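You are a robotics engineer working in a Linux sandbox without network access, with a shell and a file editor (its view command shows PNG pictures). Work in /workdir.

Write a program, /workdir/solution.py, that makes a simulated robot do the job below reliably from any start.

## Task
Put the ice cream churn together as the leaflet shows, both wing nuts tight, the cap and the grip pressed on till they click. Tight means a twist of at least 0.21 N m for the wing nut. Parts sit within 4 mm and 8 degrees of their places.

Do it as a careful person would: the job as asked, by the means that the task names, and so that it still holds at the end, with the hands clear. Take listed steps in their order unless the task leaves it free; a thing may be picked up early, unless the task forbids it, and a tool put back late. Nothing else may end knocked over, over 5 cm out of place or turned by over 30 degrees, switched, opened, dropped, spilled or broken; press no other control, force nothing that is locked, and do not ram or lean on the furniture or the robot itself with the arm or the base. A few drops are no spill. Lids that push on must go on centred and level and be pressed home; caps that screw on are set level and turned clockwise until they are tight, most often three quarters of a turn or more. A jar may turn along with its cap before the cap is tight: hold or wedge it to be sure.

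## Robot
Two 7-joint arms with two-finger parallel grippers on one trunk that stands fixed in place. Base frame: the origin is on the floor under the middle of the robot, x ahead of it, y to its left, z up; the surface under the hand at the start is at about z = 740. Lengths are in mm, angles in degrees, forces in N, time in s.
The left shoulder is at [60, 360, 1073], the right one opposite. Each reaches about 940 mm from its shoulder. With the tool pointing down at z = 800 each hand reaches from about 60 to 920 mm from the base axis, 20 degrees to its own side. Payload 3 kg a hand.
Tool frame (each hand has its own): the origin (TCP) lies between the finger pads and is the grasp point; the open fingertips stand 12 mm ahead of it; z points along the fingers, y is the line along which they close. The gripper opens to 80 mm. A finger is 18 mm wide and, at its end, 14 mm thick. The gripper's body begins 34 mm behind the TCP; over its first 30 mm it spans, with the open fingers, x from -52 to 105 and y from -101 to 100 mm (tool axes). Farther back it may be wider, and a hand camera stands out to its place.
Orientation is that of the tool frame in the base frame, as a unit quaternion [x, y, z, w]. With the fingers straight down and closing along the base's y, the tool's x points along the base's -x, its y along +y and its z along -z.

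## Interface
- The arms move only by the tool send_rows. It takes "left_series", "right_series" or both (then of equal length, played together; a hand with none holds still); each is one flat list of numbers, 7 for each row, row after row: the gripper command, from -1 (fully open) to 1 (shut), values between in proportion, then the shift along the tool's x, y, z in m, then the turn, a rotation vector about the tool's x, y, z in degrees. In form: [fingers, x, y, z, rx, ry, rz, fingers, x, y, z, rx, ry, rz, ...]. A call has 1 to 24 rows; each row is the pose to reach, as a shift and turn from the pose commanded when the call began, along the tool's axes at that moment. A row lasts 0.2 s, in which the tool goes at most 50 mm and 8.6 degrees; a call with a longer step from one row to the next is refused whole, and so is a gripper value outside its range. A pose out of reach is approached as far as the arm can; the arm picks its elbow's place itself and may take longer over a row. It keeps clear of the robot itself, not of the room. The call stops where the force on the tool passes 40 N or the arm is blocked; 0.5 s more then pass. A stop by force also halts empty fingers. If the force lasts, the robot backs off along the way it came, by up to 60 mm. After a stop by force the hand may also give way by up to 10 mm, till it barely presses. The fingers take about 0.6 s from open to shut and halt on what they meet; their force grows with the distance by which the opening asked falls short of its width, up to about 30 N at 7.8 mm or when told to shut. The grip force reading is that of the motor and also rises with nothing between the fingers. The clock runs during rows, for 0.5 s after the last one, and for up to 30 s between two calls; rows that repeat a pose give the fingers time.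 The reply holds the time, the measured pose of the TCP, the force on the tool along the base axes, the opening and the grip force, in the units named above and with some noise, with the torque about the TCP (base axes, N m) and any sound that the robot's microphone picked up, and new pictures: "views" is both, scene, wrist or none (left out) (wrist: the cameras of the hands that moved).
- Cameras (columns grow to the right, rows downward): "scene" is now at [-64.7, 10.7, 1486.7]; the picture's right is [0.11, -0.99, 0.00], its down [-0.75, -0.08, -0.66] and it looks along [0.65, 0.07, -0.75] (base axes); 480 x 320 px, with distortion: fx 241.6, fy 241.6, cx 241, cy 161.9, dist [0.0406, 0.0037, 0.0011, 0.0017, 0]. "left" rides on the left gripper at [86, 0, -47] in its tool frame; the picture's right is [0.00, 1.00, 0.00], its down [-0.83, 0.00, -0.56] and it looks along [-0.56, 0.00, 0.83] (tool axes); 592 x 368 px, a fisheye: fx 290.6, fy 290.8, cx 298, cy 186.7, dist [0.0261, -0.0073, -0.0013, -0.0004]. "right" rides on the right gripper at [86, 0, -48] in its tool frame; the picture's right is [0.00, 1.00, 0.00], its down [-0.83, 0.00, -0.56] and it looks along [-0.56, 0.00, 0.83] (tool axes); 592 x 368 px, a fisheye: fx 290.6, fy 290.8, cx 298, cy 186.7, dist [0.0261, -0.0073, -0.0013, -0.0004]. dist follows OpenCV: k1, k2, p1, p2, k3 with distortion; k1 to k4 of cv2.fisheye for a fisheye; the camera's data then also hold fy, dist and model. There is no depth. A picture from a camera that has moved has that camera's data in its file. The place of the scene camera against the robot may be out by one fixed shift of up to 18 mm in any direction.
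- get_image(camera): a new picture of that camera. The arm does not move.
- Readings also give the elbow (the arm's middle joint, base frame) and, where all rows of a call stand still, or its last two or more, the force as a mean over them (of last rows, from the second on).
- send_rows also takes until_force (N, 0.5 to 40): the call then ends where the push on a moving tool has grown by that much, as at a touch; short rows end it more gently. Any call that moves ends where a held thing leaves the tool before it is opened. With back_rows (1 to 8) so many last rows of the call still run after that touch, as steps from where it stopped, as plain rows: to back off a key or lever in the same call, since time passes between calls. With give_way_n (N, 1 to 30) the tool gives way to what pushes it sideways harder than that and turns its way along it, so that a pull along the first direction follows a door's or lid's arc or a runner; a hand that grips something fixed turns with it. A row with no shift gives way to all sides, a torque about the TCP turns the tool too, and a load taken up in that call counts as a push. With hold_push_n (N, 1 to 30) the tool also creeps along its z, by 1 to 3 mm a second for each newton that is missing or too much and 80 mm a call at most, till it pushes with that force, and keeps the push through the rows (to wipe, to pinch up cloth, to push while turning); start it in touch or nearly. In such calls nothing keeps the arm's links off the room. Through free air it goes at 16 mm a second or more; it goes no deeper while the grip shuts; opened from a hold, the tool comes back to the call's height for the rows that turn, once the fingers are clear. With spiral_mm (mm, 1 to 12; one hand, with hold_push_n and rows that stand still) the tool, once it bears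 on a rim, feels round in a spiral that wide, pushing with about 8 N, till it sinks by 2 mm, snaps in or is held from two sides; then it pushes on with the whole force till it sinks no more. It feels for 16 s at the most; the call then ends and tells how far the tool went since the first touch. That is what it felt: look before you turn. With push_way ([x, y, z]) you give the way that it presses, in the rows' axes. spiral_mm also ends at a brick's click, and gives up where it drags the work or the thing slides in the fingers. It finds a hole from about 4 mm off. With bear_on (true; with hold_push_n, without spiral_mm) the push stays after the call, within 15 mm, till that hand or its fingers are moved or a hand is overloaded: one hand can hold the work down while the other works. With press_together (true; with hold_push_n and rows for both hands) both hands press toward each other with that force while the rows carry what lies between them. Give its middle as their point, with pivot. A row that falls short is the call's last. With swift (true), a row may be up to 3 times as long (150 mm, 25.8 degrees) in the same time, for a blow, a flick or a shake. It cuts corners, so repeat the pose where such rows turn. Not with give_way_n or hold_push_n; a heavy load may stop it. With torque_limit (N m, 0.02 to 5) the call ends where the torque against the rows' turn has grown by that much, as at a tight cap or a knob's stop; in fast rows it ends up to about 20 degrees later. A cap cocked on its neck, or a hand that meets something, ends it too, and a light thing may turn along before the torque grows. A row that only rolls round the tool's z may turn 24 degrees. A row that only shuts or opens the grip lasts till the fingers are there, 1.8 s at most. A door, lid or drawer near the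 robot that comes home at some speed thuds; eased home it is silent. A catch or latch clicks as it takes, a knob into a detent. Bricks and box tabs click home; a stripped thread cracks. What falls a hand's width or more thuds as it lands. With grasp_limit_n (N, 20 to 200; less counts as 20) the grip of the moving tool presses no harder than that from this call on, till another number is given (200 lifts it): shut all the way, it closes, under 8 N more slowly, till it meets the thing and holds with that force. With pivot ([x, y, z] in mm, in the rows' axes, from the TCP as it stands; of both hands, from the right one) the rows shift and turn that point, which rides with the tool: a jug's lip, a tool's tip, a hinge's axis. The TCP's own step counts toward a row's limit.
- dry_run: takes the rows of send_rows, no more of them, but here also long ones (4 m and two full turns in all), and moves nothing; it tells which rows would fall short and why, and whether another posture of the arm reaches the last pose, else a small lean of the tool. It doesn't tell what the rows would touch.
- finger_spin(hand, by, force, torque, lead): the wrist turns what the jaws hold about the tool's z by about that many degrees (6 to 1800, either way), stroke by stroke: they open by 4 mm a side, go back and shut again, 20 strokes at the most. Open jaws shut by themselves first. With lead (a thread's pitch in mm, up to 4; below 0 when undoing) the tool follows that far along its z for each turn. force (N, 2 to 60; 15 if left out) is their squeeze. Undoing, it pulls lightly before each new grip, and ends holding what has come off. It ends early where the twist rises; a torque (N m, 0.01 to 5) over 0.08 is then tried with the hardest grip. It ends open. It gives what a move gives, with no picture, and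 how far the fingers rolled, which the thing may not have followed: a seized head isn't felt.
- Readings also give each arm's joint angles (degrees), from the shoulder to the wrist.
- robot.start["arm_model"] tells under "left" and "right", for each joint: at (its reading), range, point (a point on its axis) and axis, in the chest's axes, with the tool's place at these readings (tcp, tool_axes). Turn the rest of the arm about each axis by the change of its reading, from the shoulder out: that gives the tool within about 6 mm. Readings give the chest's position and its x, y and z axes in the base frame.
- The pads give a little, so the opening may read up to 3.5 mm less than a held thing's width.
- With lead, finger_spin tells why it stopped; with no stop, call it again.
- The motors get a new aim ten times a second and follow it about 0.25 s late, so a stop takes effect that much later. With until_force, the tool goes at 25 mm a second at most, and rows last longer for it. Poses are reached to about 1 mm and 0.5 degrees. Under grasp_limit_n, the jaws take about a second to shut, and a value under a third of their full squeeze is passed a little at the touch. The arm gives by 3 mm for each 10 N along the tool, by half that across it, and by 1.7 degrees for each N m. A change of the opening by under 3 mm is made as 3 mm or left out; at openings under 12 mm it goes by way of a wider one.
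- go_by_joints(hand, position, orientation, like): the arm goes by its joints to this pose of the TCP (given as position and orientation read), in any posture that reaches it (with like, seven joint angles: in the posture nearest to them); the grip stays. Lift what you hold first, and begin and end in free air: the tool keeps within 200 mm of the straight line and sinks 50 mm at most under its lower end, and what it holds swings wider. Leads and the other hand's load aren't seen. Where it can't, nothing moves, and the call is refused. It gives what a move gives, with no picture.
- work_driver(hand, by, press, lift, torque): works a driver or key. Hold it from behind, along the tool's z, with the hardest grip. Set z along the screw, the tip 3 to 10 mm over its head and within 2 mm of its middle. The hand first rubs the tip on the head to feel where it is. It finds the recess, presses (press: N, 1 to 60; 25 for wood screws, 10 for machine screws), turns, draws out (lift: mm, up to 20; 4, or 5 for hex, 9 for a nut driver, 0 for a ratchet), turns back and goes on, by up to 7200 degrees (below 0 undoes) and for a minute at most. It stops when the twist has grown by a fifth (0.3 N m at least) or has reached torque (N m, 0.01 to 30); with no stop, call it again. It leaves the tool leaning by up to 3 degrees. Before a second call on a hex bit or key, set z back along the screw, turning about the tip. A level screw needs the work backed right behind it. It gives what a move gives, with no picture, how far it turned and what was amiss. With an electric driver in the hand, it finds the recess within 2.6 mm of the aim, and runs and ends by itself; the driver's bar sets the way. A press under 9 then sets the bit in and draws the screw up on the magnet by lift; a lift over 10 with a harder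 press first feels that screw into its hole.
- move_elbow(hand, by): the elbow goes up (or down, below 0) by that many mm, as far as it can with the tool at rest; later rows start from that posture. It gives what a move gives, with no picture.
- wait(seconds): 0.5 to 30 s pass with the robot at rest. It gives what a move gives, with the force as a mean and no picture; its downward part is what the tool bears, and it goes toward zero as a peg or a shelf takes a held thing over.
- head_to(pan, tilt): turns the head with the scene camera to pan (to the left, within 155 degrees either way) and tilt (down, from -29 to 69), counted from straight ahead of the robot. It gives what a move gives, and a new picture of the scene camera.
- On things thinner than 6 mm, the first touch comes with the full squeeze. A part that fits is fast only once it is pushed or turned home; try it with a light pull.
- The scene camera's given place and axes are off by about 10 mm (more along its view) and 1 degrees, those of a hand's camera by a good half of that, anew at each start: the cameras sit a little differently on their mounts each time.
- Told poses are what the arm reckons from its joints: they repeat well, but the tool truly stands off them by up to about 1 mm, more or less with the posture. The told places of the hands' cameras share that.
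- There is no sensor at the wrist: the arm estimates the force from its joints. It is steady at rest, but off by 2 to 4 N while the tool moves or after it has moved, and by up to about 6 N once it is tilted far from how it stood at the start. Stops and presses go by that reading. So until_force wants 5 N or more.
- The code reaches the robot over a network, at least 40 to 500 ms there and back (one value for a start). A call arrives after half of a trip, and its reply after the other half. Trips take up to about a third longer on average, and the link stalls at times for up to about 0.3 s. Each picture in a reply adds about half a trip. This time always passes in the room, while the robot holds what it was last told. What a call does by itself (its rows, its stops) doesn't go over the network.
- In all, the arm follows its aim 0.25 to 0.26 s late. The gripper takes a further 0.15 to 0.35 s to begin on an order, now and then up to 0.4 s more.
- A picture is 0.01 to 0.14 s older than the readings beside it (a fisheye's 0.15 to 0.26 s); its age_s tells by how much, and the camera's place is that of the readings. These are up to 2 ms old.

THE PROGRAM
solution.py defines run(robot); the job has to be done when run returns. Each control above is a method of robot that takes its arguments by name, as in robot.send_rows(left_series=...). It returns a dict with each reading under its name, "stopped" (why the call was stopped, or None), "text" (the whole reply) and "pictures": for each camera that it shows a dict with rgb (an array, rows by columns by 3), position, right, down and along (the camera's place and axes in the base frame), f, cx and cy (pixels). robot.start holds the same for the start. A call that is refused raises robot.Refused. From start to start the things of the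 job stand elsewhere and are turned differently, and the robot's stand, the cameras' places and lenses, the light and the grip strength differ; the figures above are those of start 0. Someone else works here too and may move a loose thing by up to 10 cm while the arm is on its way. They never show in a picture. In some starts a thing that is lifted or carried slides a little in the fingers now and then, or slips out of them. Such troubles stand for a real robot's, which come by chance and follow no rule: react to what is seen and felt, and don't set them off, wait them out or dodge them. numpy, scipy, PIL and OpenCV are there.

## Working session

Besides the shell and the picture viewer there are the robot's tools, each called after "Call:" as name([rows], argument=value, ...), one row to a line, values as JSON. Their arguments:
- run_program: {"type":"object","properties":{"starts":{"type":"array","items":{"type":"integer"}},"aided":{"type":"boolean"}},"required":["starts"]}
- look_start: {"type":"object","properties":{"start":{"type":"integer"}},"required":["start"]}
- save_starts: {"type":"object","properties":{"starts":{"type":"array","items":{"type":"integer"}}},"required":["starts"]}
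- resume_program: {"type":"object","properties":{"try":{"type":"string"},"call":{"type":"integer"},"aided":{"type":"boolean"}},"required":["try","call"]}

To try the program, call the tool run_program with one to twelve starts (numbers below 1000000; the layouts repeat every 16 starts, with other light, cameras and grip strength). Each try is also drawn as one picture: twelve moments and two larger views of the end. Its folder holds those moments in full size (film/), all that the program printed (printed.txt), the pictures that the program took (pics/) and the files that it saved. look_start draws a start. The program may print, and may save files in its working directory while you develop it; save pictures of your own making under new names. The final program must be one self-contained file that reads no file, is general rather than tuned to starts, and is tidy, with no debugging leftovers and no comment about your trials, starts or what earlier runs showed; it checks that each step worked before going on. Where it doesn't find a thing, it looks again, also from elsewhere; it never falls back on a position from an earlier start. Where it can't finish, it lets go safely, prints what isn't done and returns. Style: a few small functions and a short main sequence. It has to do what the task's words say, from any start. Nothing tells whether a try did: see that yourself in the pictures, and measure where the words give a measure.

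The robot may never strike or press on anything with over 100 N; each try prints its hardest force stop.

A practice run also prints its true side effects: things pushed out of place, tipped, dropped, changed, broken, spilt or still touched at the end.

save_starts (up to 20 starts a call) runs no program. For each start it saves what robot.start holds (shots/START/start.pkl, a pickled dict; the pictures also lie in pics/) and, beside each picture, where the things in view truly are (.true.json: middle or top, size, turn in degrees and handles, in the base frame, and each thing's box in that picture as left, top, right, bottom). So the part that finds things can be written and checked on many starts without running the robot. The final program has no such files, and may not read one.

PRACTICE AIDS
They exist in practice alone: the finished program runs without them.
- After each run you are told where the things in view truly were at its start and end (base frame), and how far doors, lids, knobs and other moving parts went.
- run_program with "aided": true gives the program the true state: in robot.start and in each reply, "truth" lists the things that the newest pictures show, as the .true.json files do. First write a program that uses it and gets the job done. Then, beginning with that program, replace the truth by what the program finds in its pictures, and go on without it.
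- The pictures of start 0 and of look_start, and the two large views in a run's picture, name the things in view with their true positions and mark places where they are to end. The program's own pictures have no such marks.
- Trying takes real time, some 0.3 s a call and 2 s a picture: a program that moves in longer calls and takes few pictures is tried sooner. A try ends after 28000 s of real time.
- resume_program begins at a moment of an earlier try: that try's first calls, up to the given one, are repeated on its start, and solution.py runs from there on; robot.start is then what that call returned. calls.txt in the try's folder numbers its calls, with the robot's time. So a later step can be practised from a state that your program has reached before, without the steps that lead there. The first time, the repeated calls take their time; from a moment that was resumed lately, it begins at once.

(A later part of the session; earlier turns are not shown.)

```bash
cd /workdir/dev; cat src/a_geometry.py src/b_arm.py src/c_shapes.py
```

```text
"""Puts the ice cream churn together as its leaflet shows.

Each part is found with the hand cameras, measured by fitting a model of its edges, measured again
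in the fingers, and lowered onto a seat that was measured with the same camera.
Lengths are in mm, angles in degrees, forces in N. A pose is a 4 x 4 matrix.
"""
import collections
import itertools
import math

import cv2
import numpy as np
from scipy.spatial.distance import cdist
from scipy.spatial.transform import Rotation

TABLE = 740.0
UP = np.array([0.0, 0.0, 1.0])


class Failed(Exception):
    """A step did not work."""


# ---------------------------------------------------------------- poses

def pose(x=0.0, y=0.0, z=0.0, yaw=0.0):
    c, s = math.cos(math.radians(yaw)), math.sin(math.radians(yaw))
    return np.array([[c, -s, 0, x], [s, c, 0, y], [0, 0, 1, z], [0, 0, 0, 1.0]])


def turn(vector):
    """A rotation about the origin, from a rotation vector in degrees."""
    T = np.eye(4)
    T[:3, :3] = cv2.Rodrigues(np.radians(np.asarray(vector, float)))[0]
    return T


def turn_of(T):
    return Rotation.from_matrix(T[:3, :3]).as_rotvec(degrees=True)


def inverse(T):
    out = np.eye(4)
    out[:3, :3] = T[:3, :3].T
    out[:3, 3] = -T[:3, :3].T @ T[:3, 3]
    return out


def apply(T, points):
    return np.asarray(points, float) @ T[:3, :3].T + T[:3, 3]


def raised(T, dz):
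    return pose(z=dz) @ T


def tool_at(x, y, z, yaw=0.0, pitch=0.0):
    """The tool pointing down. At yaw 0 its camera is on the robot's side; pitch lowers the camera."""
    return pose(x, y, z, yaw) @ turn([0, 180 - pitch, 0])


def yaw_pitch(T):
    """The yaw and pitch of a tool pose."""
    yaw = math.degrees(math.atan2(-T[0, 1], T[1, 1]))
    return yaw, math.degrees(math.atan2(T[:3, 2] @ heading(yaw), -T[2, 2]))


def heading(yaw):
    return pose(yaw=yaw)[:3, 0]


def bearing(v):
    return math.degrees(math.atan2(v[1], v[0]))


def wrap(angle, period=360.0):
    return (angle + period / 2) % period - period / 2


def lean(T):
    """The angle between a pose's z and the vertical."""
    return math.degrees(math.acos(np.clip(T[2, 2], -1, 1)))


def apart(A, B):
    """The horizontal distance between two poses."""
    return float(np.hypot(*(A[:2, 3] - B[:2, 3])))


# ---------------------------------------------------------------- the arms

class Chain:
    """The joints of one arm."""

    def __init__(self, start, side):
        model = start["arm_model"][side]
        chest = np.array(start["chest position"])
        self.at = np.array(model["at"])
        self.low, self.high = np.array(model["range"]).T
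        self.points = np.array(model["point"]) + chest
        self.axes = np.array([a / np.linalg.norm(a) for a in np.array(model["axis"])])
        self.tool = np.eye(4)
        self.tool[:3, :3] = Rotation.from_matrix(np.array(model["tool_axes"]).T).as_matrix()
        self.tool[:3, 3] = np.array(model["tcp"]) + chest
        self.shoulder = self.points[0]
        self.sign = 1 if side == "left" else -1

    def forward(self, q):
        """The tool's pose, and each joint's point and axis."""
        R, t = np.eye(3), np.zeros(3)
        points, axes = np.empty((7, 3)), np.empty((7, 3))
        for i, angle in enumerate(np.radians(q - self.at)):
            points[i], axes[i] = R @ self.points[i] + t, R @ self.axes[i]
            R = R @ cv2.Rodrigues(self.axes[i] * angle)[0]
            t = points[i] - R @ self.points[i]
        T = np.eye(4)
        T[:3, :3], T[:3, 3] = R, t
        return T @ self.tool, points, axes

    def twist(self, T):
        """The tool's yaw against the arm's plane, counted the way the last joint can get there."""
        yaw = self.sign * (yaw_pitch(T)[0] - bearing(T[:3, 3] - self.shoulder))
        return wrap(yaw + 45) - 45

    def yaw(self, T):
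        return self.sign * self.twist(T) + bearing(T[:3, 3] - self.shoulder)

    def solve(self, T):
        """Joint angles with the elbow up for a tool pose, or None."""
        azimuth = bearing(T[:3, 3] - self.shoulder)
        q = np.array([-self.sign * azimuth, 25, 0, 110, 0, 45, self.twist(T)])
        middle, half = (self.high + self.low) / 2, (self.high - self.low) / 2
        for _ in range(30):
            now, points, axes = self.forward(q)
            error = np.r_[(T[:3, 3] - now[:3, 3]) / 300, cv2.Rodrigues(T[:3, :3] @ now[:3, :3].T)[0].ravel()]
            size = np.linalg.norm(error)
            if size < 0.003:
                return q
            J = np.r_[np.cross(axes, now[:3, 3] - points).T / 300, axes.T]
            ease = np.maximum(1 - ((q - middle) / half) ** 6, 0.02) * [1, 1, 0.3, 1, 1, 1, 1]
            step = ease * (J.T @ np.linalg.solve((J * ease) @ J.T + 1e-3 * np.eye(6), error * min(1, 0.4 / size)))
            q = np.clip(q + np.degrees(step), self.low, self.high)
        return None

    def slack(self, q):
        """How many degrees the posture keeps from a joint's end and from the stretched elbow."""
        return float(min((q - self.low).min(), (self.high - q).min(), q[3] - 30))

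    def balls(self, q):
        """Centres of balls, 62 mm in radius, that cover the wrist and the forearm."""
        T, points, axes = self.forward(q)
        fore = points[4] + np.linspace(0, 0.7, 5)[:, None] * (points[3] - points[4])
        return np.r_[fore, [points[4] + s * 40 * axes[5] for s in (-1, 1)], apply(T, [[0, 0, -165], [0, 0, -230]])]


class Hand:
    """One arm with its gripper and camera."""

    def __init__(self, robot, side):
        self.robot, self.side = robot, side
        self.chain = Chain(robot.start, side)
        self.mount, self.table_tint = np.zeros(6), None
        self.load, self.grasp = None, None
        self.read(robot.start)
        self.fingers = float(np.clip(1 - self.width / 40, -1, 1))

    def read(self, reply):
        self.reply = reply
        self.pose = np.eye(4)
        self.pose[:3, :3] = Rotation.from_quat(reply[self.side + "_orientation"]).as_matrix()
        self.pose[:3, 3] = reply[self.side + "_position"]
        self.force = np.array(reply[self.side + "_contact_force"], float)
        self.width = reply[self.side + "_grip_width"]
        self.joints = np.array(reply[self.side + "_joint angles"], float)
        if self.load:
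            self.load.pose = self.pose @ self.grasp
        return reply

    def series(self, poses):
        rows = []
        for T in poses:
            step = inverse(self.pose) @ T
            rows += [self.fingers, *(step[:3, 3] / 1000), *turn_of(step)]
        return {self.side + "_series": [float(v) for v in rows]}

    def send(self, poses, **options):
        """One call with a row for each pose. Returns why it stopped, or None."""
        return self.read(self.robot.send_rows(**self.series(poses), **options))["stopped"]

    def follow(self, waypoints, step=40.0, angle=7.5, **options):
        """Goes through the waypoints in straight lines. Returns why it stopped, or None."""
        while waypoints:
            rows = []
            for A, B in zip([self.pose] + waypoints[:-1], waypoints):
                shift, rotation = B[:3, 3] - A[:3, 3], turn_of(inverse(A) @ B)
                n = math.ceil(max(np.linalg.norm(shift) / step, np.linalg.norm(rotation) / angle, 0.1) - 0.01)
                rows += [pose(*(shift * k / n)) @ A @ turn(rotation * k / n) for k in range(1, n + 1)]
            count = min(24, int(170 / angle))
            stopped = self.send(rows[:count], **options)
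            if stopped:
                return stopped
            waypoints = rows[count:]
        return None

    def move(self, T, **options):
        return self.follow([T], **options)

    def open(self, width=80.0):
        self.fingers = 1 - width / 40
        self.send([self.pose])

    def shut(self):
        self.open(0.0)

    def look(self):
        self.send([self.pose], views="wrist")
        return View(self.reply["pictures"][self.side], self)


# ---------------------------------------------------------------- models of the parts

def stencil(loops):
    """A test for whether 2D points lie well inside an outline; further loops are holes in it."""
    low = np.min(loops[0], axis=0) - 1
    size = np.ceil((np.max(loops[0], axis=0) + 1 - low) * 5).astype(int)
    mask = np.zeros(size[::-1], np.uint8)
    cv2.fillPoly(mask, [np.round((np.array(loop) - low) * 5).astype(np.int32) for loop in loops], 1)
    mask = cv2.erode(mask, np.ones((5, 5), np.uint8)).astype(bool)

    def inside(u, v):
        i = np.clip((u - low[0]) * 5 + 0.5, 0, size[0] - 1).astype(int)
        return mask[np.clip((v - low[1]) * 5 + 0.5, 0, size[1] - 1).astype(int), i]
    return inside


def spread(a, b, step):
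    n = max(1, round(np.linalg.norm(np.subtract(b, a)) / step))
    return a + ((np.arange(n) + 0.5) / n)[:, None] * np.subtract(b, a)


def edge(a, b, normal1, normal2, step):
    """Rows of point, tangent and the normals of both faces along a straight edge."""
    tangent = np.subtract(b, a) / np.linalg.norm(np.subtract(b, a))
    return [[p, tangent, normal1, normal2] for p in spread(a, b, step)]


def lathe(outline, step, x=0.0):
    """A turned solid; the outline of (radius, height) corners runs anticlockwise."""
    corners = np.array([[r, 0, z] for r, z in outline], float)
    runs = np.roll(corners, -1, axis=0) - corners
    normals = np.c_[runs[:, 2], runs[:, 1], -runs[:, 0]] / np.linalg.norm(runs, axis=1)[:, None]
    rows = []
    for i, corner in enumerate(corners):
        ring = np.array([corner, [0, 1, 0], normals[i - 1], normals[i]])
        count = max(12, round(2 * math.pi * corner[0] / step)) if corner[0] > 0 else 0
        rows += [apply(pose(yaw=360 * k / count), ring) for k in range(count)]
        if normals[i][0] > 0.3:
            sides = [apply(pose(yaw=a), normals[i]) for a in (-5, 5)]
            seam = np.array(edge(corner, corner + runs[i], *sides, step))
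            rows += [row for a in range(0, 360, 10) for row in apply(pose(yaw=a), seam)]
    rows = np.array(rows)
    rows[:, 0, 0] += x
    flat = stencil([outline + [(-r, z) for r, z in outline[::-1]]] if outline[0][0] == 0 else [outline])
    return rows, lambda p: flat(np.hypot(p[..., 0] - x, p[..., 1]), p[..., 2])


def prism(loops, bottom, top, step, frame=np.eye(4)):
    """An extruded solid; the first loop runs anticlockwise, and so do the holes that follow it."""
    rows = []
    for k, loop in enumerate(loops):
        corners = np.c_[loop, np.zeros(len(loop))]
        runs = np.roll(corners, -1, axis=0) - corners
        normals = np.cross(runs, UP) / np.linalg.norm(runs, axis=1)[:, None] * (-1 if k else 1)
        for i, corner in enumerate(corners):
            for z, face in ((bottom, -UP), (top, UP)):
                rows += edge(corner + z * UP, corner + runs[i] + z * UP, normals[i], face, step)
            rows += edge(corner + bottom * UP, corner + top * UP, normals[i - 1], normals[i], step)
    rows = np.array(rows) @ frame[:3, :3].T
    rows[:, 0] += frame[:3, 3]
    flat, back = stencil(loops), inverse(frame)

    def inside(points):
        p = apply(back, points)
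        return flat(p[..., 0], p[..., 1]) & (p[..., 2] > bottom + 0.3) & (p[..., 2] < top - 0.3)
    return rows, inside


def disc(radius, x=0.0, count=24):
    return [(x + radius * math.cos(a), radius * math.sin(a)) for a in np.arange(count) * 2 * math.pi / count]


def oblong(x0, x1, half):
    return [(x0, -half), (x1, -half), (x1, half), (x0, half)]


def pin(radius, bottom, top, x=0.0):
    return lathe([(0, bottom), (radius, bottom), (radius, top - 0.8), (radius - 0.8, top), (0, top)], 1.5, x)


class Shape:
    """A rigid part: the edges that a camera can see, and the room that it takes.

    It looks the same after a turn by period (0 if it is round). Its colour shows at its spots.
    """

    def __init__(self, *solids, colour=None, period=0, spots=None):
        self.colour, self.period = colour, period
        self.tests = [inside for _, inside in solids]
        self.pieces = [rows[:, 0] for rows, _ in solids]
        self.points, self.tangents, *self.normals = np.concatenate([rows for rows, _ in solids]).swapaxes(0, 1)
        self.crease = (self.normals[0] * self.normals[1]).sum(1) < 0.75
        self.low, self.high = self.points.min(0), self.points.max(0)
        self.middle = (self.low + self.high) / 2
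        self.radius = float(np.linalg.norm(self.points - self.middle, axis=1).max())
        cloud = np.random.default_rng(0).uniform(self.low, self.high, (20000, 3))
        cloud = cloud[self.inside(cloud)]
        self.spots = cloud[:80] if spots is None else np.array(spots)
        points = np.r_[self.points, cloud]
        self.bulk = points[np.unique(np.round(points / 6), axis=0, return_index=True)[1]]

    def inside(self, points):
        return np.any([test(points) for test in self.tests], axis=0)

    def hides(self, T, points, eye):
        """Which points the part, standing at T, hides from the eye."""
        start = apply(inverse(T), points)
        way = apply(inverse(T), eye) - start
        way /= np.linalg.norm(way, axis=1)[:, None]
        with np.errstate(divide="ignore", invalid="ignore"):
            ends = np.sort([(self.low - start) / way, (self.high - start) / way], axis=0)
        near, far = np.maximum(ends[0].max(1), 0.5), ends[1].min(1)
        hidden = far > near
        depth = near[hidden, None] + (far - near)[hidden, None] * np.linspace(0, 1, 36) ** 1.5
        hidden[hidden] = self.inside(start[hidden, None] + depth[..., None] * way[hidden, None]).any(1)
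        return hidden

    def edges(self, T, eye, others=()):
        """The points and tangents of the edges in sight, and which of them are outlines."""
        to_eye = apply(inverse(T), eye) - self.points
        first, second = ((n * to_eye).sum(1) > 0 for n in self.normals)
        outline = first != second
        keep = np.flatnonzero(outline | (self.crease & first))
        for shape, at in [(self, T), *others]:
            keep = keep[~shape.hides(at, apply(T, self.points[keep]), eye)]
        return apply(T, self.points[keep]), self.tangents[keep] @ T[:3, :3].T, outline[keep]


# A colour is a range of hue, of saturation and of brightness, all measured against the table's.
OAK = ((-57, -29), (0.28, 9), (-9, 9))
BEECH = ((-50, -24), (0.15, 0.55), (-9, 9))
BRASS = ((-78, -53), (0.25, 9), (-9, 9))
RED = ((-10, 26), (0.25, 9), (-9, 9))
BLUE = ((105, 165), (0.2, 9), (-9, 9))
STEEL = ((42, 82), (0.11, 0.35), (-9, 0.1))
CREAM = ((15, 75), (0.06, 0.25), (-0.5, 9))
WHITE = ((25, 80), (0.08, 0.3), (0.0, 9))
BLACK = ((-180, 180), (0, 0.35), (-9, -0.5))

STUD = 95.0
CRANK_PIN = 59.5
WING = [(5.5, 2.5), (13.0, 6.0), (16.5, 14.0), (15.0, 19.0), (11.0, 20.0), (8.5, 18.0), (4.5, 10.5)]
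PADDLE = [oblong(4, 34.5, 35), [(5.5, -29), (28.5, -29), (28.5, -3), (5.5, -3)],
          [(5.5, 3), (28.5, 3), (28.5, 29), (5.5, 29)]]
BAR = [(112, -11.5), (112, 11.5), (20, 22), (-20, 22), (-112, 11.5), (-112, -11.5), (-20, -22), (20, -22)]
ARM = [(10, 9), (10, -9)] + [(CRANK_PIN + y, -x) for x, y in disc(9, count=12)[:7]]

TUB = Shape(
    lathe([(0, 0), (72, 0), (82, 124.5), (73, 124.5), (63.7, 14), (0, 14)], 7),
    lathe([(43, 13), (47.2, 13), (47.2, 24.5), (43, 24.5)], 7),
    *(prism([oblong(80.2, 108, 12)], 135.5, 138.7, 4, pose(yaw=yaw)) for yaw in (0, 180)),
    *(pin(3, 138, 164, x) for x in (-STUD, STUD)),
    colour=OAK, period=180, spots=[(x, y, 124) for r in (40, 75) for x, y in disc(r)])
CAN = Shape(lathe([(0, 0), (40, 0), (40, 104.5), (37.3, 104.5), (37.3, 4), (0, 4)], 5),
            colour=STEEL, spots=[(x, y, 104) for r in (15, 33) for x, y in disc(r)])
DASHER = Shape(
    lathe([(0, 0), (5.5, 0), (5.5, 142), (0, 142)], 4), prism([oblong(-4, 4, 4)], 141, 160, 2.5), pin(3, 159, 168),
    *(prism(PADDLE, -1.6, 1.6, 5, pose(z=35, yaw=yaw) @ turn([90, 0, 0])) for yaw in (0, 90, 180, 270)),
    colour=CREAM, period=90,
    spots=[r * heading(yaw) + z * UP for yaw in (0, 90, 180, 270) for r in (11, 18, 25, 32) for z in (3, 35, 67)])
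LID = Shape(lathe([(6.2, 0), (36, 0), (36, 4), (41, 4), (41, 8), (12.3, 9), (12.3, 24), (6.2, 24)], 3), colour=BLUE)
YOKE = Shape(prism([BAR, disc(10.3), disc(3.5, STUD, 12), disc(3.5, -STUD, 12)], 0, 12, 5), colour=RED, period=180)
NUT = Shape(lathe([(3, 0), (7.5, 0), (5.5, 11), (3, 11)], 1.5),
            *(prism([WING], -1.8, 1.8, 1.5, pose(yaw=yaw) @ turn([90, 0, 0])) for yaw in (0, 180)),
            colour=BRASS, period=180)
BUSH = Shape(lathe([(6, 0), (10, 0), (10, 12), (15, 12), (15, 20), (6, 20)], 2),
             colour=WHITE, spots=[(x, y, 20) for r in (8, 13) for x, y in disc(r)])
CRANK = Shape(prism([disc(13, count=36), oblong(-4.4, 4.4, 4.4)], 0, 16, 2), prism([ARM], 0, 7, 3),
              pin(3.5, 6, 38, CRANK_PIN), colour=RED, period=360)
CAP = Shape(lathe([(0, 0), (10, 0), (10, 13), (6, 17), (0, 17)], 1.5), colour=BLACK)
GRIP = Shape(lathe([(3.8, 0), (9, 0), (12.5, 12), (12.5, 36), (9.5, 40), (0.1, 40), (0.1, 30), (3.8, 30)], 2), colour=BEECH)
```

```bash
cd /workdir/dev; cat src/d_vision.py src/e_find.py
```

```text
# ---------------------------------------------------------------- measuring in pictures

FINGER = [[(x, y, z) for x in (-9, 9) for y in (0, 14) for z in (-6, 12)],
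          [(x, y, z) for x in (-10, 10) for y, z in ((8, -6), (15, -6), (14, -40), (28, -40), (27, -24))]]


class View:
    """A picture from a hand's fisheye camera, with the hand's state at that moment."""

    def __init__(self, picture, hand):
        self.hand, self.tool, self.width = hand, hand.pose, hand.width
        self.load = [(hand.load.shape, hand.load.pose)] if hand.load else []
        self.rgb = picture["rgb"]
        self.image = cv2.GaussianBlur(np.sqrt(self.rgb.astype(np.float32) + 8) * 16, (0, 0), 0.6)
        self.told = np.eye(4)
        axes = np.array([picture["right"], picture["down"], picture["along"]]).T
        self.told[:3, :3], self.told[:3, 3] = Rotation.from_matrix(axes).as_matrix(), picture["position"]
        self.focal = np.array([picture["f"], picture["fy"]])
        self.centre = np.array([picture["cx"], picture["cy"]])
        self.lens = np.r_[picture["dist"][::-1], 1]
        self.cache = {}

    def cached(self, name, make):
        key = (name, self.hand.mount.tobytes() if name in ("camera", "open") else None)
        if key not in self.cache:
            self.cache[key] = make()
        return self.cache[key]

    @property
    def camera(self):
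        mount = self.hand.mount
        return self.cached("camera", lambda: self.told @ pose(*mount[:3]) @ turn(mount[3:]))

    @property
    def eye(self):
        return self.camera[:3, 3]

    def project(self, points):
        p = (points - self.eye) @ self.camera[:3, :3]
        r = np.hypot(p[..., 0], p[..., 1]) + 1e-9
        angle = np.arctan2(r, p[..., 2])
        return p[..., :2] * (angle * np.polyval(self.lens, angle ** 2) / r)[..., None] * self.focal + self.centre

    def shift(self, points):
        """How the points' pixels change with a shift along each base axis."""
        pixels = self.project(points + 0.1 * np.eye(4, 3)[:, None])
        return (pixels[:3] - pixels[3]).transpose(1, 2, 0) / 0.1

    def on_level(self, pixels, z):
        """Where the rays through the pixels meet a level plane."""
        m = (np.asarray(pixels, float) - self.centre) / self.focal
        angle = bent = np.hypot(m[..., 0], m[..., 1]) + 1e-9
        for _ in range(5):
            angle = bent / np.polyval(self.lens, angle ** 2)
        rays = np.concatenate([m * (np.sin(angle) / bent)[..., None], np.cos(angle)[..., None]], -1)
        rays = rays @ self.camera[:3, :3].T
        return self.eye + rays * ((z - self.eye[2]) / np.minimum(rays[..., 2], -0.05))[..., None]

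    def open_mask(self):
        """The pixels that are neither at the border nor behind a finger."""
        rows, columns = np.indices(self.rgb.shape[:2])
        mask = (np.hypot(columns - self.centre[0], rows - self.centre[1]) < 1.07 * self.focal[0]).astype(np.uint8)
        for piece, side in itertools.product(FINGER, (-1, 1)):
            corners = (np.array(piece) + [0, self.width / 2, 0]) * [1, side, 1]
            cv2.fillConvexPoly(mask, cv2.convexHull(self.project(apply(self.tool, corners)).astype(np.int32)), 0)
        return cv2.erode(mask, np.ones((7, 7), np.uint8), borderValue=0)

    def shows(self, pixels):
        return pick(self.cached("open", self.open_mask), pixels, cv2.INTER_NEAREST) > 0

    def tint(self):
        """Each pixel's red and blue against its green, as one complex number, and its brightness."""
        logs = np.log(cv2.GaussianBlur(self.rgb.astype(np.float32), (0, 0), 0.8) + 6)
        return logs[..., 0] - logs[..., 1] + 1j * (logs[..., 2] - logs[..., 1]), logs.mean(2)

    def colours(self):
        """Hue, saturation and brightness against the table's."""
        tint, light = self.tint()
        if self.hand.table_tint is None:
            shown = tint[self.open_mask() > 0]
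            self.hand.table_tint = complex(np.median(shown.real), np.median(shown.imag))
        tint -= self.hand.table_tint
        table = (abs(tint) < 0.05).astype(np.float32) + 1e-4
        around = cv2.blur(light * table, (81, 81)) / cv2.blur(table, (81, 81))
        return np.dstack([np.angle(tint, deg=True), abs(tint), light - around]).astype(np.float32)

    def painted(self, colour):
        """1 at the pixels of a colour, 0 elsewhere."""
        low, high = np.array(colour, float).T
        return self.cached(colour, lambda: cv2.inRange(self.cached("colours", self.colours), low, high) / np.float32(255))

    def outline(self, shape, T):
        """0 at the pixels that a thing covers, 1 elsewhere."""
        mask = np.ones(self.rgb.shape[:2], np.uint8)
        for piece in shape.pieces:
            hull = cv2.convexHull(np.round(self.project(apply(T, piece))).astype(np.int32))
            cv2.polylines(cv2.fillConvexPoly(mask, hull, 0), [hull], True, 0, 3)
        return mask

    def uncovered(self, others):
        """1 at the pixels in sight that none of these things covers, 0 elsewhere."""
        masks = [self.cached(T.tobytes(), lambda: self.outline(shape, T)) for shape, T in [*others, *self.load]]
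        return np.min([self.cached("open", self.open_mask), *masks], axis=0)

    def slopes(self):
        dx, dy = (cv2.Sobel(self.image, cv2.CV_32F, *order, scale=0.125) for order in ((1, 0), (0, 1)))
        return np.dstack([(dx * dx).sum(2), (dx * dy).sum(2), (dy * dy).sum(2)])

    def edges(self, shape, T, others=()):
        """A model's visible edges: points, pixels, normals in the picture, and the pixels' change with a shift."""
        points, tangents, outline = shape.edges(T, self.eye, [*others, *(o for o in self.load if o[0] is not shape)])
        pixels = self.project(points)
        keep = self.shows(pixels)
        points, tangents, outline, pixels = points[keep], tangents[keep], outline[keep], pixels[keep]
        shift = self.shift(points)
        along = np.einsum("nij,nj->ni", shift, tangents)
        normals = along[:, ::-1] * [-1, 1] / (np.linalg.norm(along, axis=1)[:, None] + 1e-9)
        return points, pixels, normals, shift, np.where(outline, 1.0, 0.4)

    def support(self, pixels, normals):
        """From 0 to 1, how clearly the picture has an edge with these normals at these pixels."""
        xx, xy, yy = np.moveaxis(pick(self.cached("slopes", self.slopes), pixels), -1, 0)
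        across = xx * normals[..., 0] ** 2 + 2 * xy * normals[..., 0] * normals[..., 1] + yy * normals[..., 1] ** 2
        slope = np.sqrt(np.maximum(across - 3 * (xx + yy - across), 0))
        return slope * slope / (slope * slope + 4 * slope + 30)

    def nearest_edges(self, pixels, normals, reach):
        """How far along its normal each pixel is from an edge in the picture, and how clear that edge is."""
        steps = np.arange(-reach - 1, reach + 1.01, 0.25)
        lines = pixels[:, None] + steps[:, None] * normals[:, None]
        aside = normals[:, None, ::-1] * [-1, 1]
        profile = sum(pick(self.image, lines + k * aside, cv2.INTER_CUBIC) for k in (-0.8, 0, 0.8)) / 3
        slope = np.linalg.norm(profile[:, 4:] - profile[:, :-4], axis=2)
        before, here, after, steps = slope[:, :-2], slope[:, 1:-1], slope[:, 2:], steps[3:-3]
        merit = ((here >= before) & (here > after)) * np.sqrt(here) * np.exp(-(steps / reach) ** 2)
        best = (np.arange(len(pixels)), merit.argmax(1))
        bend = np.minimum(before[best] - 2 * here[best] + after[best], -1e-6)
        offset = steps[best[1]] + np.clip(0.125 * (before[best] - after[best]) / bend, -0.2, 0.2)
        return offset, (merit[best] > 0) * np.clip((here[best] - 2.5) / 8, 0, 1)


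def pick(image, pixels, way=cv2.INTER_LINEAR):
    """An image's values at an array of pixels."""
    if pixels.size == 0:
        return np.zeros(pixels.shape[:-1] + image.shape[2:], image.dtype)
    grid = pixels.astype(np.float32).reshape(-1, *pixels.shape[-2:])
    return cv2.remap(image, grid, None, way).reshape(pixels.shape[:-1] + image.shape[2:])


def about(point, T):
    """The motion T with its rotation taken about a point."""
    return pose(*point) @ T @ pose(*-np.asarray(point))


def slide(poses, span, steps, score):
    """Slides each pose over the level to where it scores best. Returns them, the best first."""
    line = np.linspace(-span, span, 2 * steps + 1)
    shifts = np.array([(x, y, 0) for x in line for y in line])
    scores = [score(T, shifts) for T in poses]
    return [pose(*shifts[scores[i].argmax()]) @ poses[i] for i in np.argsort(-np.max(scores, axis=1))]


def match_colour(shape, poses, views, span, steps=8):
    def score(T, shifts):
        spots = apply(T, shape.spots) + shifts[:, None]
        return sum(pick(view.painted(shape.colour), view.project(spots)).mean(1) for view in views)
    return slide(poses, span, steps, score)


def match_edges(shape, poses, views, span, others=(), steps=8):
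    def score(T, shifts):
        total, count = np.zeros(len(shifts)), 10.0
        for view in views:
            _, pixels, normals, shift, weight = view.edges(shape, T, others)
            total += view.support(pixels + (shift @ shifts.T).transpose(2, 0, 1), normals) @ weight
            count += weight.sum()
        return total / count
    return slide(poses, span, steps, score)


def fit(shape, T, views, doubt, others=(), reaches=(3, 2, 1.5, 1.5), frame=np.eye(4), mount_doubt=None):
    """Fits a model's pose to the edges in the pictures. Returns it with the share of edges that agree.

    doubt is how far the pose may be off: a shift along and a turn about the axes of frame. With
    mount_doubt the camera's place on its hand is fitted too.
    """
    doubt = np.r_[doubt, np.zeros(6) if mount_doubt is None else mount_doubt] + 1e-4
    total, agreed, R = np.zeros(12), 0.0, frame[:3, :3]
    for reach in reaches:
        middle, rows = apply(T, shape.middle), []
        for view in views:
            points, pixels, normals, shift, weight = view.edges(shape, T, others)
            offset, clear = view.nearest_edges(pixels, normals, reach)
            along, axes = np.einsum("ni,nij->nj", normals, shift), view.camera[:3, :3]
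            rows.append(np.c_[along @ R, np.radians(np.cross(points - middle, along)) @ R, -along @ axes,
                              -np.radians(np.cross(points - view.eye, along)) @ axes, offset, clear, weight])
        rows = np.concatenate(rows)
        J, (offset, clear, weight) = rows[:, :12], rows[:, 12:].T
        step = np.zeros(12)
        for _ in range(8):
            trust = 4 * clear * weight / (1 + ((offset - J @ step) / (0.4 * reach)) ** 2) ** 2
            step = np.linalg.solve((J.T * trust) @ J + np.diag(doubt ** -2), (J.T * trust) @ offset - total / doubt ** 2)
        total += step
        T = pose(*R @ step[:3]) @ about(middle, turn(R @ step[3:6])) @ T
        if mount_doubt is not None:
            views[0].hand.mount = views[0].hand.mount + step[6:]
        agreed = float((clear * weight)[abs(offset - J @ step) < 0.7].sum() / (weight.sum() + 5))
    return T, agreed




def calibrate(T, views):
    """Finds where a camera sits on its hand from pictures of the tub. Returns the tub's pose and the fit's merit."""
    hand, rows, places = views[0].hand, [np.c_[np.zeros((3, 2)), np.eye(3) / 30]], [np.zeros(3)]
    for view in views:
        seen = match_edges(TUB, [raised(T, dz) for dz in range(-20, 21, 4)], [view], 24, steps=14)[0]
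        seen, _ = fit(TUB, seen, [view], [3, 3, 3, 0.5, 0.5, 3])
        rows.append(np.c_[np.eye(3)[:, :2], -view.camera[:3, :3]])
        places.append(seen[:3, 3] - TABLE * UP)
    x, y, *shift = np.linalg.lstsq(np.concatenate(rows), np.concatenate(places), rcond=None)[0]
    hand.mount = hand.mount + np.r_[shift, 0, 0, 0]
    T = match_edges(TUB, [pose(x, y, TABLE, yaw) for yaw in range(0, 180, 2)], views[:3], 2, steps=1)[0]
    return fit(TUB, T, views, [3, 3, 0, 0, 0, 2], reaches=(4, 3, 3, 2, 2, 1.5, 1.5), mount_doubt=[3] * 3 + [0.8] * 3)
# ---------------------------------------------------------------- finding things on the table

CELL = 4.0
GRID = np.stack(np.meshgrid(np.arange(240, 1100, CELL), np.arange(-700, 800, CELL), [0.0], indexing="ij"), -1)[:, :, 0]
BARE = ((-180, 180), (0, 0.075), (-9, 9))


def coverage(views, colour, z, others=()):
    """For each cell of a level, how many pictures show the colour there and how many show the cell."""
    painted, shown = np.zeros(GRID.shape[:2]), np.zeros(GRID.shape[:2])
    for view in views:
        pixels = view.project(GRID + z * UP)
        seen = pick(view.uncovered(others), pixels)
        painted += seen * pick(view.painted(colour), pixels)
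        shown += seen
    return painted, shown


def patches(shape, rest, views, region, others=(), count=3):
    """The middles of the strongest patches of a shape's colour within a region of the grid."""
    spots = apply(rest, shape.spots)
    z, size = spots[:, 2].mean(), spots[:, :2].std(0).mean()
    painted, shown = coverage(views, shape.colour, z, others)
    inner, outer = (cv2.GaussianBlur(painted / (shown + 0.5), (0, 0), k * size / CELL) for k in (1, 2.5))
    heat = (inner - 1.2 * outer) * region
    found, least = [], max(0.3 * heat.max(), 0.02)
    while len(found) < count and heat.max() > least:
        found.append(GRID.reshape(-1, 3)[heat.argmax()] + z * UP)
        heat[np.linalg.norm(GRID[..., :2] - found[-1][:2], axis=2) < 3 * size + 8] = 0
    return found


def resting(shape, tilt):
    """A shape's pose when it rests on the table, tipped over about its x axis, with its spots over the origin."""
    T = turn([tilt, 0, 0])
    x, y, _ = apply(T, shape.spots).mean(0)
    return pose(-x, -y, TABLE - apply(T, shape.points)[:, 2].min()) @ T


def best_views(views, point, others, count=3):
    """The nearest pictures that show a point."""
    def distance(view):
        hidden = pick(view.uncovered(others), view.project(point[None]))[0] < 0.5
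        return np.linalg.norm(view.eye - point) + 1000 * hidden
    ranked = sorted(views, key=distance)[:count]
    return [view for view in ranked if distance(view) < 1.6 * distance(ranked[0])]


def colour_share(shape, T, views, others=()):
    """How much of the part has its colour, where it is in sight, and how much of it is in sight."""
    pixels = [view.project(apply(T, shape.spots)) for view in views]
    seen = np.array([pick(view.uncovered(others), p) for view, p in zip(views, pixels)])
    painted = np.array([pick(view.painted(shape.colour), p) for view, p in zip(views, pixels)])
    return float((seen * painted).sum() / (seen.sum() + 1)), float(seen.mean())


def locate(shape, tilts, views, region, others=()):
    """The best match for a shape that rests on the table, with its merit from 0 to 1."""
    best = (0.0, None)
    for tilt in tilts:
        rest = resting(shape, tilt)
        turns = np.arange(0, 360 if tilt else shape.period or 1, np.clip(400 / shape.radius, 4, 12))
        for point in patches(shape, rest, views, region, others):
            near = best_views(views, point, others)
            poses = [pose(*point[:2], 0, yaw) @ rest for yaw in turns]
            poses = match_colour(shape, poses, near, 4 + shape.radius / 3)[:8]
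            for T in match_edges(shape, poses, near, 4, others)[:2]:
                T, agreed = fit(shape, T, near, [3, 3, 0.5, 0, 0, 5], others, reaches=(4, 3, 2, 1.5))
                merit = math.sqrt(agreed * colour_share(shape, T, near, others)[0])
                best = max(best, (merit, T), key=lambda item: item[0])
    return best


def table_top(views, tub):
    """The cells of the table that nothing big stands on, the tub aside."""
    painted, shown = coverage(views, BARE, TABLE)
    bare = (painted > 0.25 * np.maximum(shown, 1)) | (np.linalg.norm(GRID[..., :2] - tub[:2, 3], axis=2) < 120)
    bare = cv2.morphologyEx(bare.astype(np.uint8), cv2.MORPH_OPEN, np.ones((3, 3)))
    outline = max(cv2.findContours(bare, cv2.RETR_EXTERNAL, cv2.CHAIN_APPROX_NONE)[0], key=cv2.contourArea)
    top = cv2.fillPoly(np.zeros_like(bare), [outline], 1)
    return cv2.morphologyEx(top, cv2.MORPH_CLOSE, cv2.getStructuringElement(cv2.MORPH_ELLIPSE, (25, 25))) > 0
```

```bash
cd /workdir/dev; cat src/f_bench.py src/g_plan.py src/h_look.py
```

```text
# ---------------------------------------------------------------- the parts, and keeping clear of them

Hold = collections.namedtuple("Hold", "point way width cost", defaults=[0.0])


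class Part:
    """One thing of the job.

    Each hold is a point for the pads, the way they close there and the width between them. bite is
    how far they reach below that point, and tilts are the angles at which the part rests on a table.
    """

    def __init__(self, name, shape, holds=(), bite=0.0, tilts=(0,)):
        self.name, self.shape, self.holds, self.bite, self.tilts = name, shape, holds, bite, tilts
        self.pose, self.fitted = None, False


def across(z, width, yaws, cost=0.0):
    return [Hold(z * UP, heading(yaw), width, cost) for yaw in yaws]


def gripper_boxes(width):
    """The gripper as boxes in the tool frame, each given by two corners; the fingertips come first."""
    finger = np.array([[(-9, 0, -6), (9, 14, 12)], [(-10, 8, -15), (10, 21, -6)], [(-10, 10, -34), (10, 28, -15)]])
    pair = np.sort(np.stack([(finger + [0, width / 2, 0]) * [1, side, 1] for side in (1, -1)], 1), axis=2)
    return np.r_[pair.reshape(-1, 2, 3), [[(-22, -101, -110), (22, 101, -34)], [(-52, -17, -83), (-22, 17, -44)],
                                          [(22, -15, -100), (93, 15, -42)], [(93, -15, -100), (111, 15, -55)]]]


def gap(T, boxes, points):
    """The least distance from boxes that ride on a pose to the points."""
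    near = apply(inverse(T), points[abs(points - T[:3, 3]).max(1) < 200])
    beyond = np.maximum(boxes[:, None, 0] - near, near - boxes[:, None, 1]).clip(0)
    return math.sqrt((beyond ** 2).sum(2).min(initial=3600))


def lowest(T, boxes):
    """The height of each box's lowest corner."""
    return T[2, 3] + (boxes * T[2, :3]).min(1).sum(1)


class Bench:
    """What is known about the table and the things on it."""

    def __init__(self, robot):
        self.robot, self.hands = robot, [Hand(robot, "left"), Hand(robot, "right")]
        any_yaw = range(0, 360, 15)
        self.tub = Part("tub", TUB)
        self.can = Part("can", CAN, [Hold(38.7 * heading(yaw) + 97 * UP, way * heading(yaw), 3)
                                     for yaw in any_yaw for way in (1, -1)], 9)
        self.dasher = Part("dasher", DASHER, across(149, 8, range(0, 360, 90)), 8)
        self.lid = Part("lid", LID, across(21.5, 25, any_yaw), 4)
        self.yoke = Part("yoke", YOKE, [Hold(np.array([x, 0, 8.5]), heading(yaw), 44, 2 * abs(x))
                                        for x in (0, -20, 20) for yaw in (90, 270)], 4)
        self.nuts = [Part("wing nut", NUT, across(15, 33, (0, 180)), 6, (0, 100)) for _ in range(2)]
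        self.bush = Part("bush", BUSH, across(16.5, 30, any_yaw), 3.5)
        self.crank = Part("crank", CRANK, across(12.5, 26, (90, 270)) + across(12.5, 26, (60, 120, 240, 300), 30), 4.5)
        self.cap = Part("cap", CAP, across(8, 20, any_yaw), 5)
        self.grip = Part("grip", GRIP, across(28, 25, any_yaw), 9, (0, 90))
        self.parts = [self.tub, self.lid, self.yoke, self.crank, self.can, *self.nuts, self.grip, self.bush, self.dasher, self.cap]
        self.top, self.walls = np.ones(GRID.shape[:2], bool), np.zeros((0, 3))

    def map_table(self, views):
        """Finds the free table top. What bounds it at the back is a wall; the widest of that, the leaflet, leans back."""
        top = table_top(views, self.tub.pose).astype(np.uint8)
        self.top = cv2.erode(top, np.ones((9, 9)), borderValue=0) > 0
        foot = GRID[(top > cv2.erode(top, np.ones((3, 3)))) & (GRID[..., 0] > 650)][::2]
        standing = (top == 0) & (abs(GRID[..., 0] - 830) < 180) & (abs(GRID[..., 1]) < 560)
        slope = np.zeros(len(foot))
        for _, y, width, _ in cv2.connectedComponentsWithStats(standing.astype(np.uint8))[2][1:, [1, 0, 2, 3]]:
            if width * CELL > 300:
                slope[abs(foot[:, 1] - GRID[0, y + width // 2, 1]) < width * CELL / 2 + 10] = math.tan(math.radians(24))
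        self.walls = np.concatenate([foot + np.outer(slope, [z, 0, 0]) + (TABLE + z) * UP for z in range(0, 281, 14)])

    def others(self, *parts):
        """The shapes and poses of all that is known, but for these parts and those in a hand."""
        parts = [*parts, *(hand.load for hand in self.hands)]
        return [(p.shape, p.pose) for p in self.parts if p.pose is not None and p not in parts]

    def obstacles(self, *parts):
        return np.concatenate([self.walls] + [apply(T, shape.bulk) for shape, T in self.others(*parts)])


def posture(hand, T, points):
    """How many degrees the arm keeps from its limits at a tool pose; 0 if it is out of reach or in the way."""
    if np.linalg.norm(apply(T, [0, 0, -250]) - hand.chain.shoulder) > 860:
        return 0.0
    q = hand.chain.solve(T)
    if q is None or cdist(hand.chain.balls(q), points).min(initial=100) < 60:
        return 0.0
    return hand.chain.slack(q)


def backed(T, distance):
    """A tool pose drawn back along the fingers."""
    return T @ pose(z=-distance)


def route(hand, goal, points):
    """Waypoints up, round the shoulder and down to a goal, above all that is in the way."""
    shoulder = hand.chain.shoulder
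    ends = np.array([[np.hypot(*(T[:2, 3] - shoulder[:2])), bearing(T[:3, 3] - shoulder), T[2, 3],
                      hand.chain.yaw(T), yaw_pitch(T)[1]] for T in (hand.pose, goal)])
    distance = apart(hand.pose, goal)
    count = 1 + math.ceil(max(distance / 35, abs(ends[1, 3:] - ends[0, 3:]).max() / 14, 1))
    path = [tool_at(*(shoulder + radius * heading(azimuth))[:2], z, yaw, pitch)
            for radius, azimuth, z, yaw, pitch in np.linspace(*ends, count)]
    bodies = [(np.eye(4), gripper_boxes(hand.width))]
    if hand.load:
        bodies.append((hand.grasp, np.array([[hand.load.shape.low, hand.load.shape.high]])))

    def height(T):
        under = min(lowest(T @ at, boxes).min() for at, boxes in bodies)
        rises = np.arange(0, max(1040 - under, 1), 10)
        blocked = [dz for dz in rises if min(gap(raised(T, dz) @ at, boxes, points) for at, boxes in bodies) < 14]
        rise = max(blocked, default=-10) + 10
        wished = rises[(rises > rise) & (under + rises < 945)][::-2] if distance > 80 else []
        return T[2, 3] + next((dz for dz in wished if posture(hand, raised(T, dz), points) > 10), rise)

    z = np.array([height(T) for T in path])
    z = np.minimum(np.maximum.accumulate(z), np.maximum.accumulate(z[::-1])[::-1])
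    return [raised(T, at - T[2, 3]) for T, at in zip(path, z)] + [goal]


def travel(bench, hand, goal):
    """Takes a hand to a pose, with the other one out of its way."""
    for other in bench.hands:
        if other is not hand and apart(other.pose, parked(other)) > 20:
            travel_alone(bench, other, parked(other))
    travel_alone(bench, hand, goal)


def travel_alone(bench, hand, goal):
    stopped = hand.follow(route(hand, goal, bench.obstacles()))
    if stopped or np.linalg.norm(hand.pose[:3, 3] - goal[:3, 3]) > 5:
        raise Failed(f"the {hand.side} hand did not arrive ({stopped})")


def parked(hand):
    return tool_at(380, hand.chain.sign * 560, 1100)


# ---------------------------------------------------------------- choosing hand, grasp and place

PITCHES = (0, 10, -10, 20, -20, 30, -30, -45)
HOVER = 100.0
PLAY = 13.0

Transfer = collections.namedtuple("Transfer", "hand tool width goal")


def rough_holds(part):
    """Holds across the middle of a part in every level direction, good enough to move it about."""
    for yaw in range(0, 360, 20):
        way = part.pose[:3, :3].T @ heading(yaw)
        reach = (part.shape.points - part.shape.middle) @ way
        yield Hold(part.shape.middle + way * (reach.max() + reach.min()) / 2, way, np.ptp(reach), 60 + 100 * (1 - abs(way).max()))


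def grasps(part):
    """The tool poses that hold a part where it stands, each with its hold."""
    holds = [*part.holds, *(rough_holds(part) if lean(part.pose) > 30 else ())]
    for hold, pitch in itertools.product(holds, PITCHES):
        point, way = apply(part.pose, hold.point), part.pose[:3, :3] @ hold.way
        if abs(way[2]) < 0.15:
            corner = np.array([9 * np.sign(pitch), 0, 9])
            T = tool_at(*point, bearing(way) - 90, pitch)
            share = 1 - min(part.bite, point[2] - TABLE - 1) / -(T[2, :3] @ corner)
            yield T @ pose(*-(3 * UP + max(share, 0) * corner)), hold


def awkwardness(hand, T):
    """A rough cost of a tool pose: it is best upright, with the wrist near the middle of its turn."""
    return 1.5 * abs(yaw_pitch(T)[1]) + abs(hand.chain.twist(T) + 20) / 8


def risk(hand, poses, width, points, margin):
    """A cost for coming near things or the arm's limits on the way to the first of the poses."""
    boxes = gripper_boxes(width)
    under = lowest(poses[0], boxes) - TABLE
    if under[:2].min() < 0.5 or under[2:].min() < 3.5:
        return math.inf
    room = math.inf
    for T in poses:
        room = min(room, gap(T, boxes, points))
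        if room < margin:
            return math.inf
    slack = min(posture(hand, T, points) for T in (poses[0], poses[-1]))
    return math.inf if slack < 8 else 3 * max(5 * margin - room, 0) + 2 * max(30 - slack, 0)


def plan(bench, part, goals, rise, hands, margin=4.0, steepest=90):
    """The best transfer of a part down onto one of the goals from that high above it, or None."""
    points, known, options = bench.obstacles(part), {}, []

    def once(hand, poses, width, least):
        key = (hand.side, len(poses), np.round(poses[0], 2).tobytes())
        if key not in known:
            known[key] = risk(hand, poses, width + PLAY, points, least)
        return known[key]

    for hand, (grasp, hold) in itertools.product(hands, grasps(part)):
        tool, cost = inverse(part.pose) @ grasp, hold.cost + awkwardness(hand, grasp)
        options += [(cost + awkwardness(hand, goal @ tool) + 2 * lean(goal), Transfer(hand, tool, hold.width, goal))
                    for goal in goals if abs(goal[2] @ tool[:, 1]) < 0.05 and abs(yaw_pitch(goal @ tool)[1]) < steepest]
    least, best = math.inf, None
    for cost, option in sorted(options, key=lambda item: item[0]):
        hand, tool, width, goal = option
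        if cost < least:
            cost += once(hand, [backed(part.pose @ tool, d) for d in (0, 25, 50, 75, HOVER)], width, 4.0)
        if cost < least:
            cost += once(hand, [raised(goal @ tool, dz) for dz in (0, 20, 50, rise)], width, margin)
        if cost < least:
            least, best = cost, option
    return best


def free_spots(bench, part, hands, least_move):
    """Places on the table with room around them, the handiest for these hands first."""
    cells = GRID[::6, ::6][bench.top[::6, ::6]]
    cells = cells[(cells[:, 0] > 350) & (cdist(cells[:, :2], part.pose[None, :2, 3])[:, 0] > least_move)]
    room = cdist(cells[:, :2], bench.obstacles(part)[::3, :2]).min(1)
    reach = cdist(cells[:, :2], [hand.chain.shoulder[:2] for hand in hands])
    score = np.minimum(room, 170) - 0.6 * np.maximum(abs(reach - 540) - 60, 0).max(1)
    score[room < part.shape.radius + 35] = -math.inf
    for _ in range(5):
        if np.isfinite(score.max()):
            spot = cells[score.argmax()]
            score[np.linalg.norm(cells - spot, axis=1) < 90] = -math.inf
            yield spot


def plan_staging(bench, part, finisher):
    """A transfer to a free spot that brings a part nearer to standing upright where this hand can take it."""
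    lying = lean(part.pose) > 30
    for leans in ([0, 10, 20], [lean(part.pose)]) if lying else ([0],):
        for hand in sorted(bench.hands, key=lambda hand: hand is not finisher):
            for spot in free_spots(bench, part, [hand, finisher], 0 if lying and leans[0] == 0 else 50):
                facing = bearing(spot - finisher.chain.shoulder) - 90
                yaws = range(0, 360, 30) if leans[0] == 0 else facing + np.array([0, 30, -30, 60, -60])
                goals = [pose(*spot[:2], 0, yaw) @ resting(part.shape, tilt) for yaw in yaws for tilt in leans]
                transfer = plan(bench, part, goals, 60, [hand])
                if transfer:
                    return transfer
    return None


# ---------------------------------------------------------------- looking

LOOKOUTS = [(570, 100, 0), (570, 350, 0)]
MORE_LOOKOUTS = [(740, 150, -60), (450, 200, -40), (720, 450, -50), (700, 0, 50), (430, 450, 0)]
FOUND = 0.5


def look_from(bench, hand, x, y, z, yaw, pitch):
    """A picture from a pose, or from as near to it as the arm can come."""
    points, inwards = bench.obstacles(), -heading(bearing([x, y, 0] - hand.chain.shoulder))
    poses = (pose(*back * inwards) @ tool_at(x, y, z, yaw, pitch) for back in range(0, 400, 20))
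    T = next((T for T in poses if posture(hand, T, points) > 18), None)
    if T is not None:
        travel(bench, hand, T)
    return hand.look()


def look_down(bench, hand, lookouts):
    sign = hand.chain.sign
    return [look_from(bench, hand, x, sign * y, 1100, sign * yaw, -20) for x, y, yaw in lookouts]


def find_tub(bench, hand):
    """Finds the tub, and on it the true place of this hand's camera. Returns the pictures."""
    views = []
    for lookouts in (LOOKOUTS, MORE_LOOKOUTS):
        views += look_down(bench, hand, lookouts)
        for x, y, _ in patches(TUB, resting(TUB, 0), views, GRID[..., 0] > 330, count=1):
            ahead, close = bearing([x, y, 0] - hand.chain.shoulder), []
            for yaw, z, pitch in ((0, 985, 0), (-70, 1000, -5), (70, 1000, -5), (0, 1010, 15), (0, 1000, -20)):
                at = [x, y, z] - 3 * pitch * heading(ahead + yaw)
                close.append(look_from(bench, hand, *at, ahead + yaw, pitch))
            bench.tub.pose, agreed = calibrate(pose(x, y, TABLE), close)
            if agreed > 0.45:
                return views + close
            hand.mount = np.zeros(6)
    raise Failed("the tub was not found")


def recognise(bench, parts, views):
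    """Looks for parts anywhere on the table in these pictures. Returns those that are not in them."""
    for part in parts:
        part.pose = None
    for part in parts:
        merit, T = locate(part.shape, part.tilts, views, bench.top, bench.others(part))
        part.pose = T if merit > FOUND else None
    return [part for part in parts if part.pose is None]


def find(bench, parts, views=()):
    """Finds parts in the pictures at hand, else in new ones from more and more places."""
    missing, views = recognise(bench, parts, views), list(views)
    for lookouts, hand in itertools.product((LOOKOUTS, MORE_LOOKOUTS), bench.hands):
        if missing:
            views += look_down(bench, hand, lookouts)
            missing = recognise(bench, missing, views)
    if missing:
        raise Failed(f"the {missing[0].name} was not found")


def survey(bench):
    views = [view for hand in bench.hands for view in find_tub(bench, hand)]
    bench.map_table(views)
    find(bench, bench.parts[1:], views)
```

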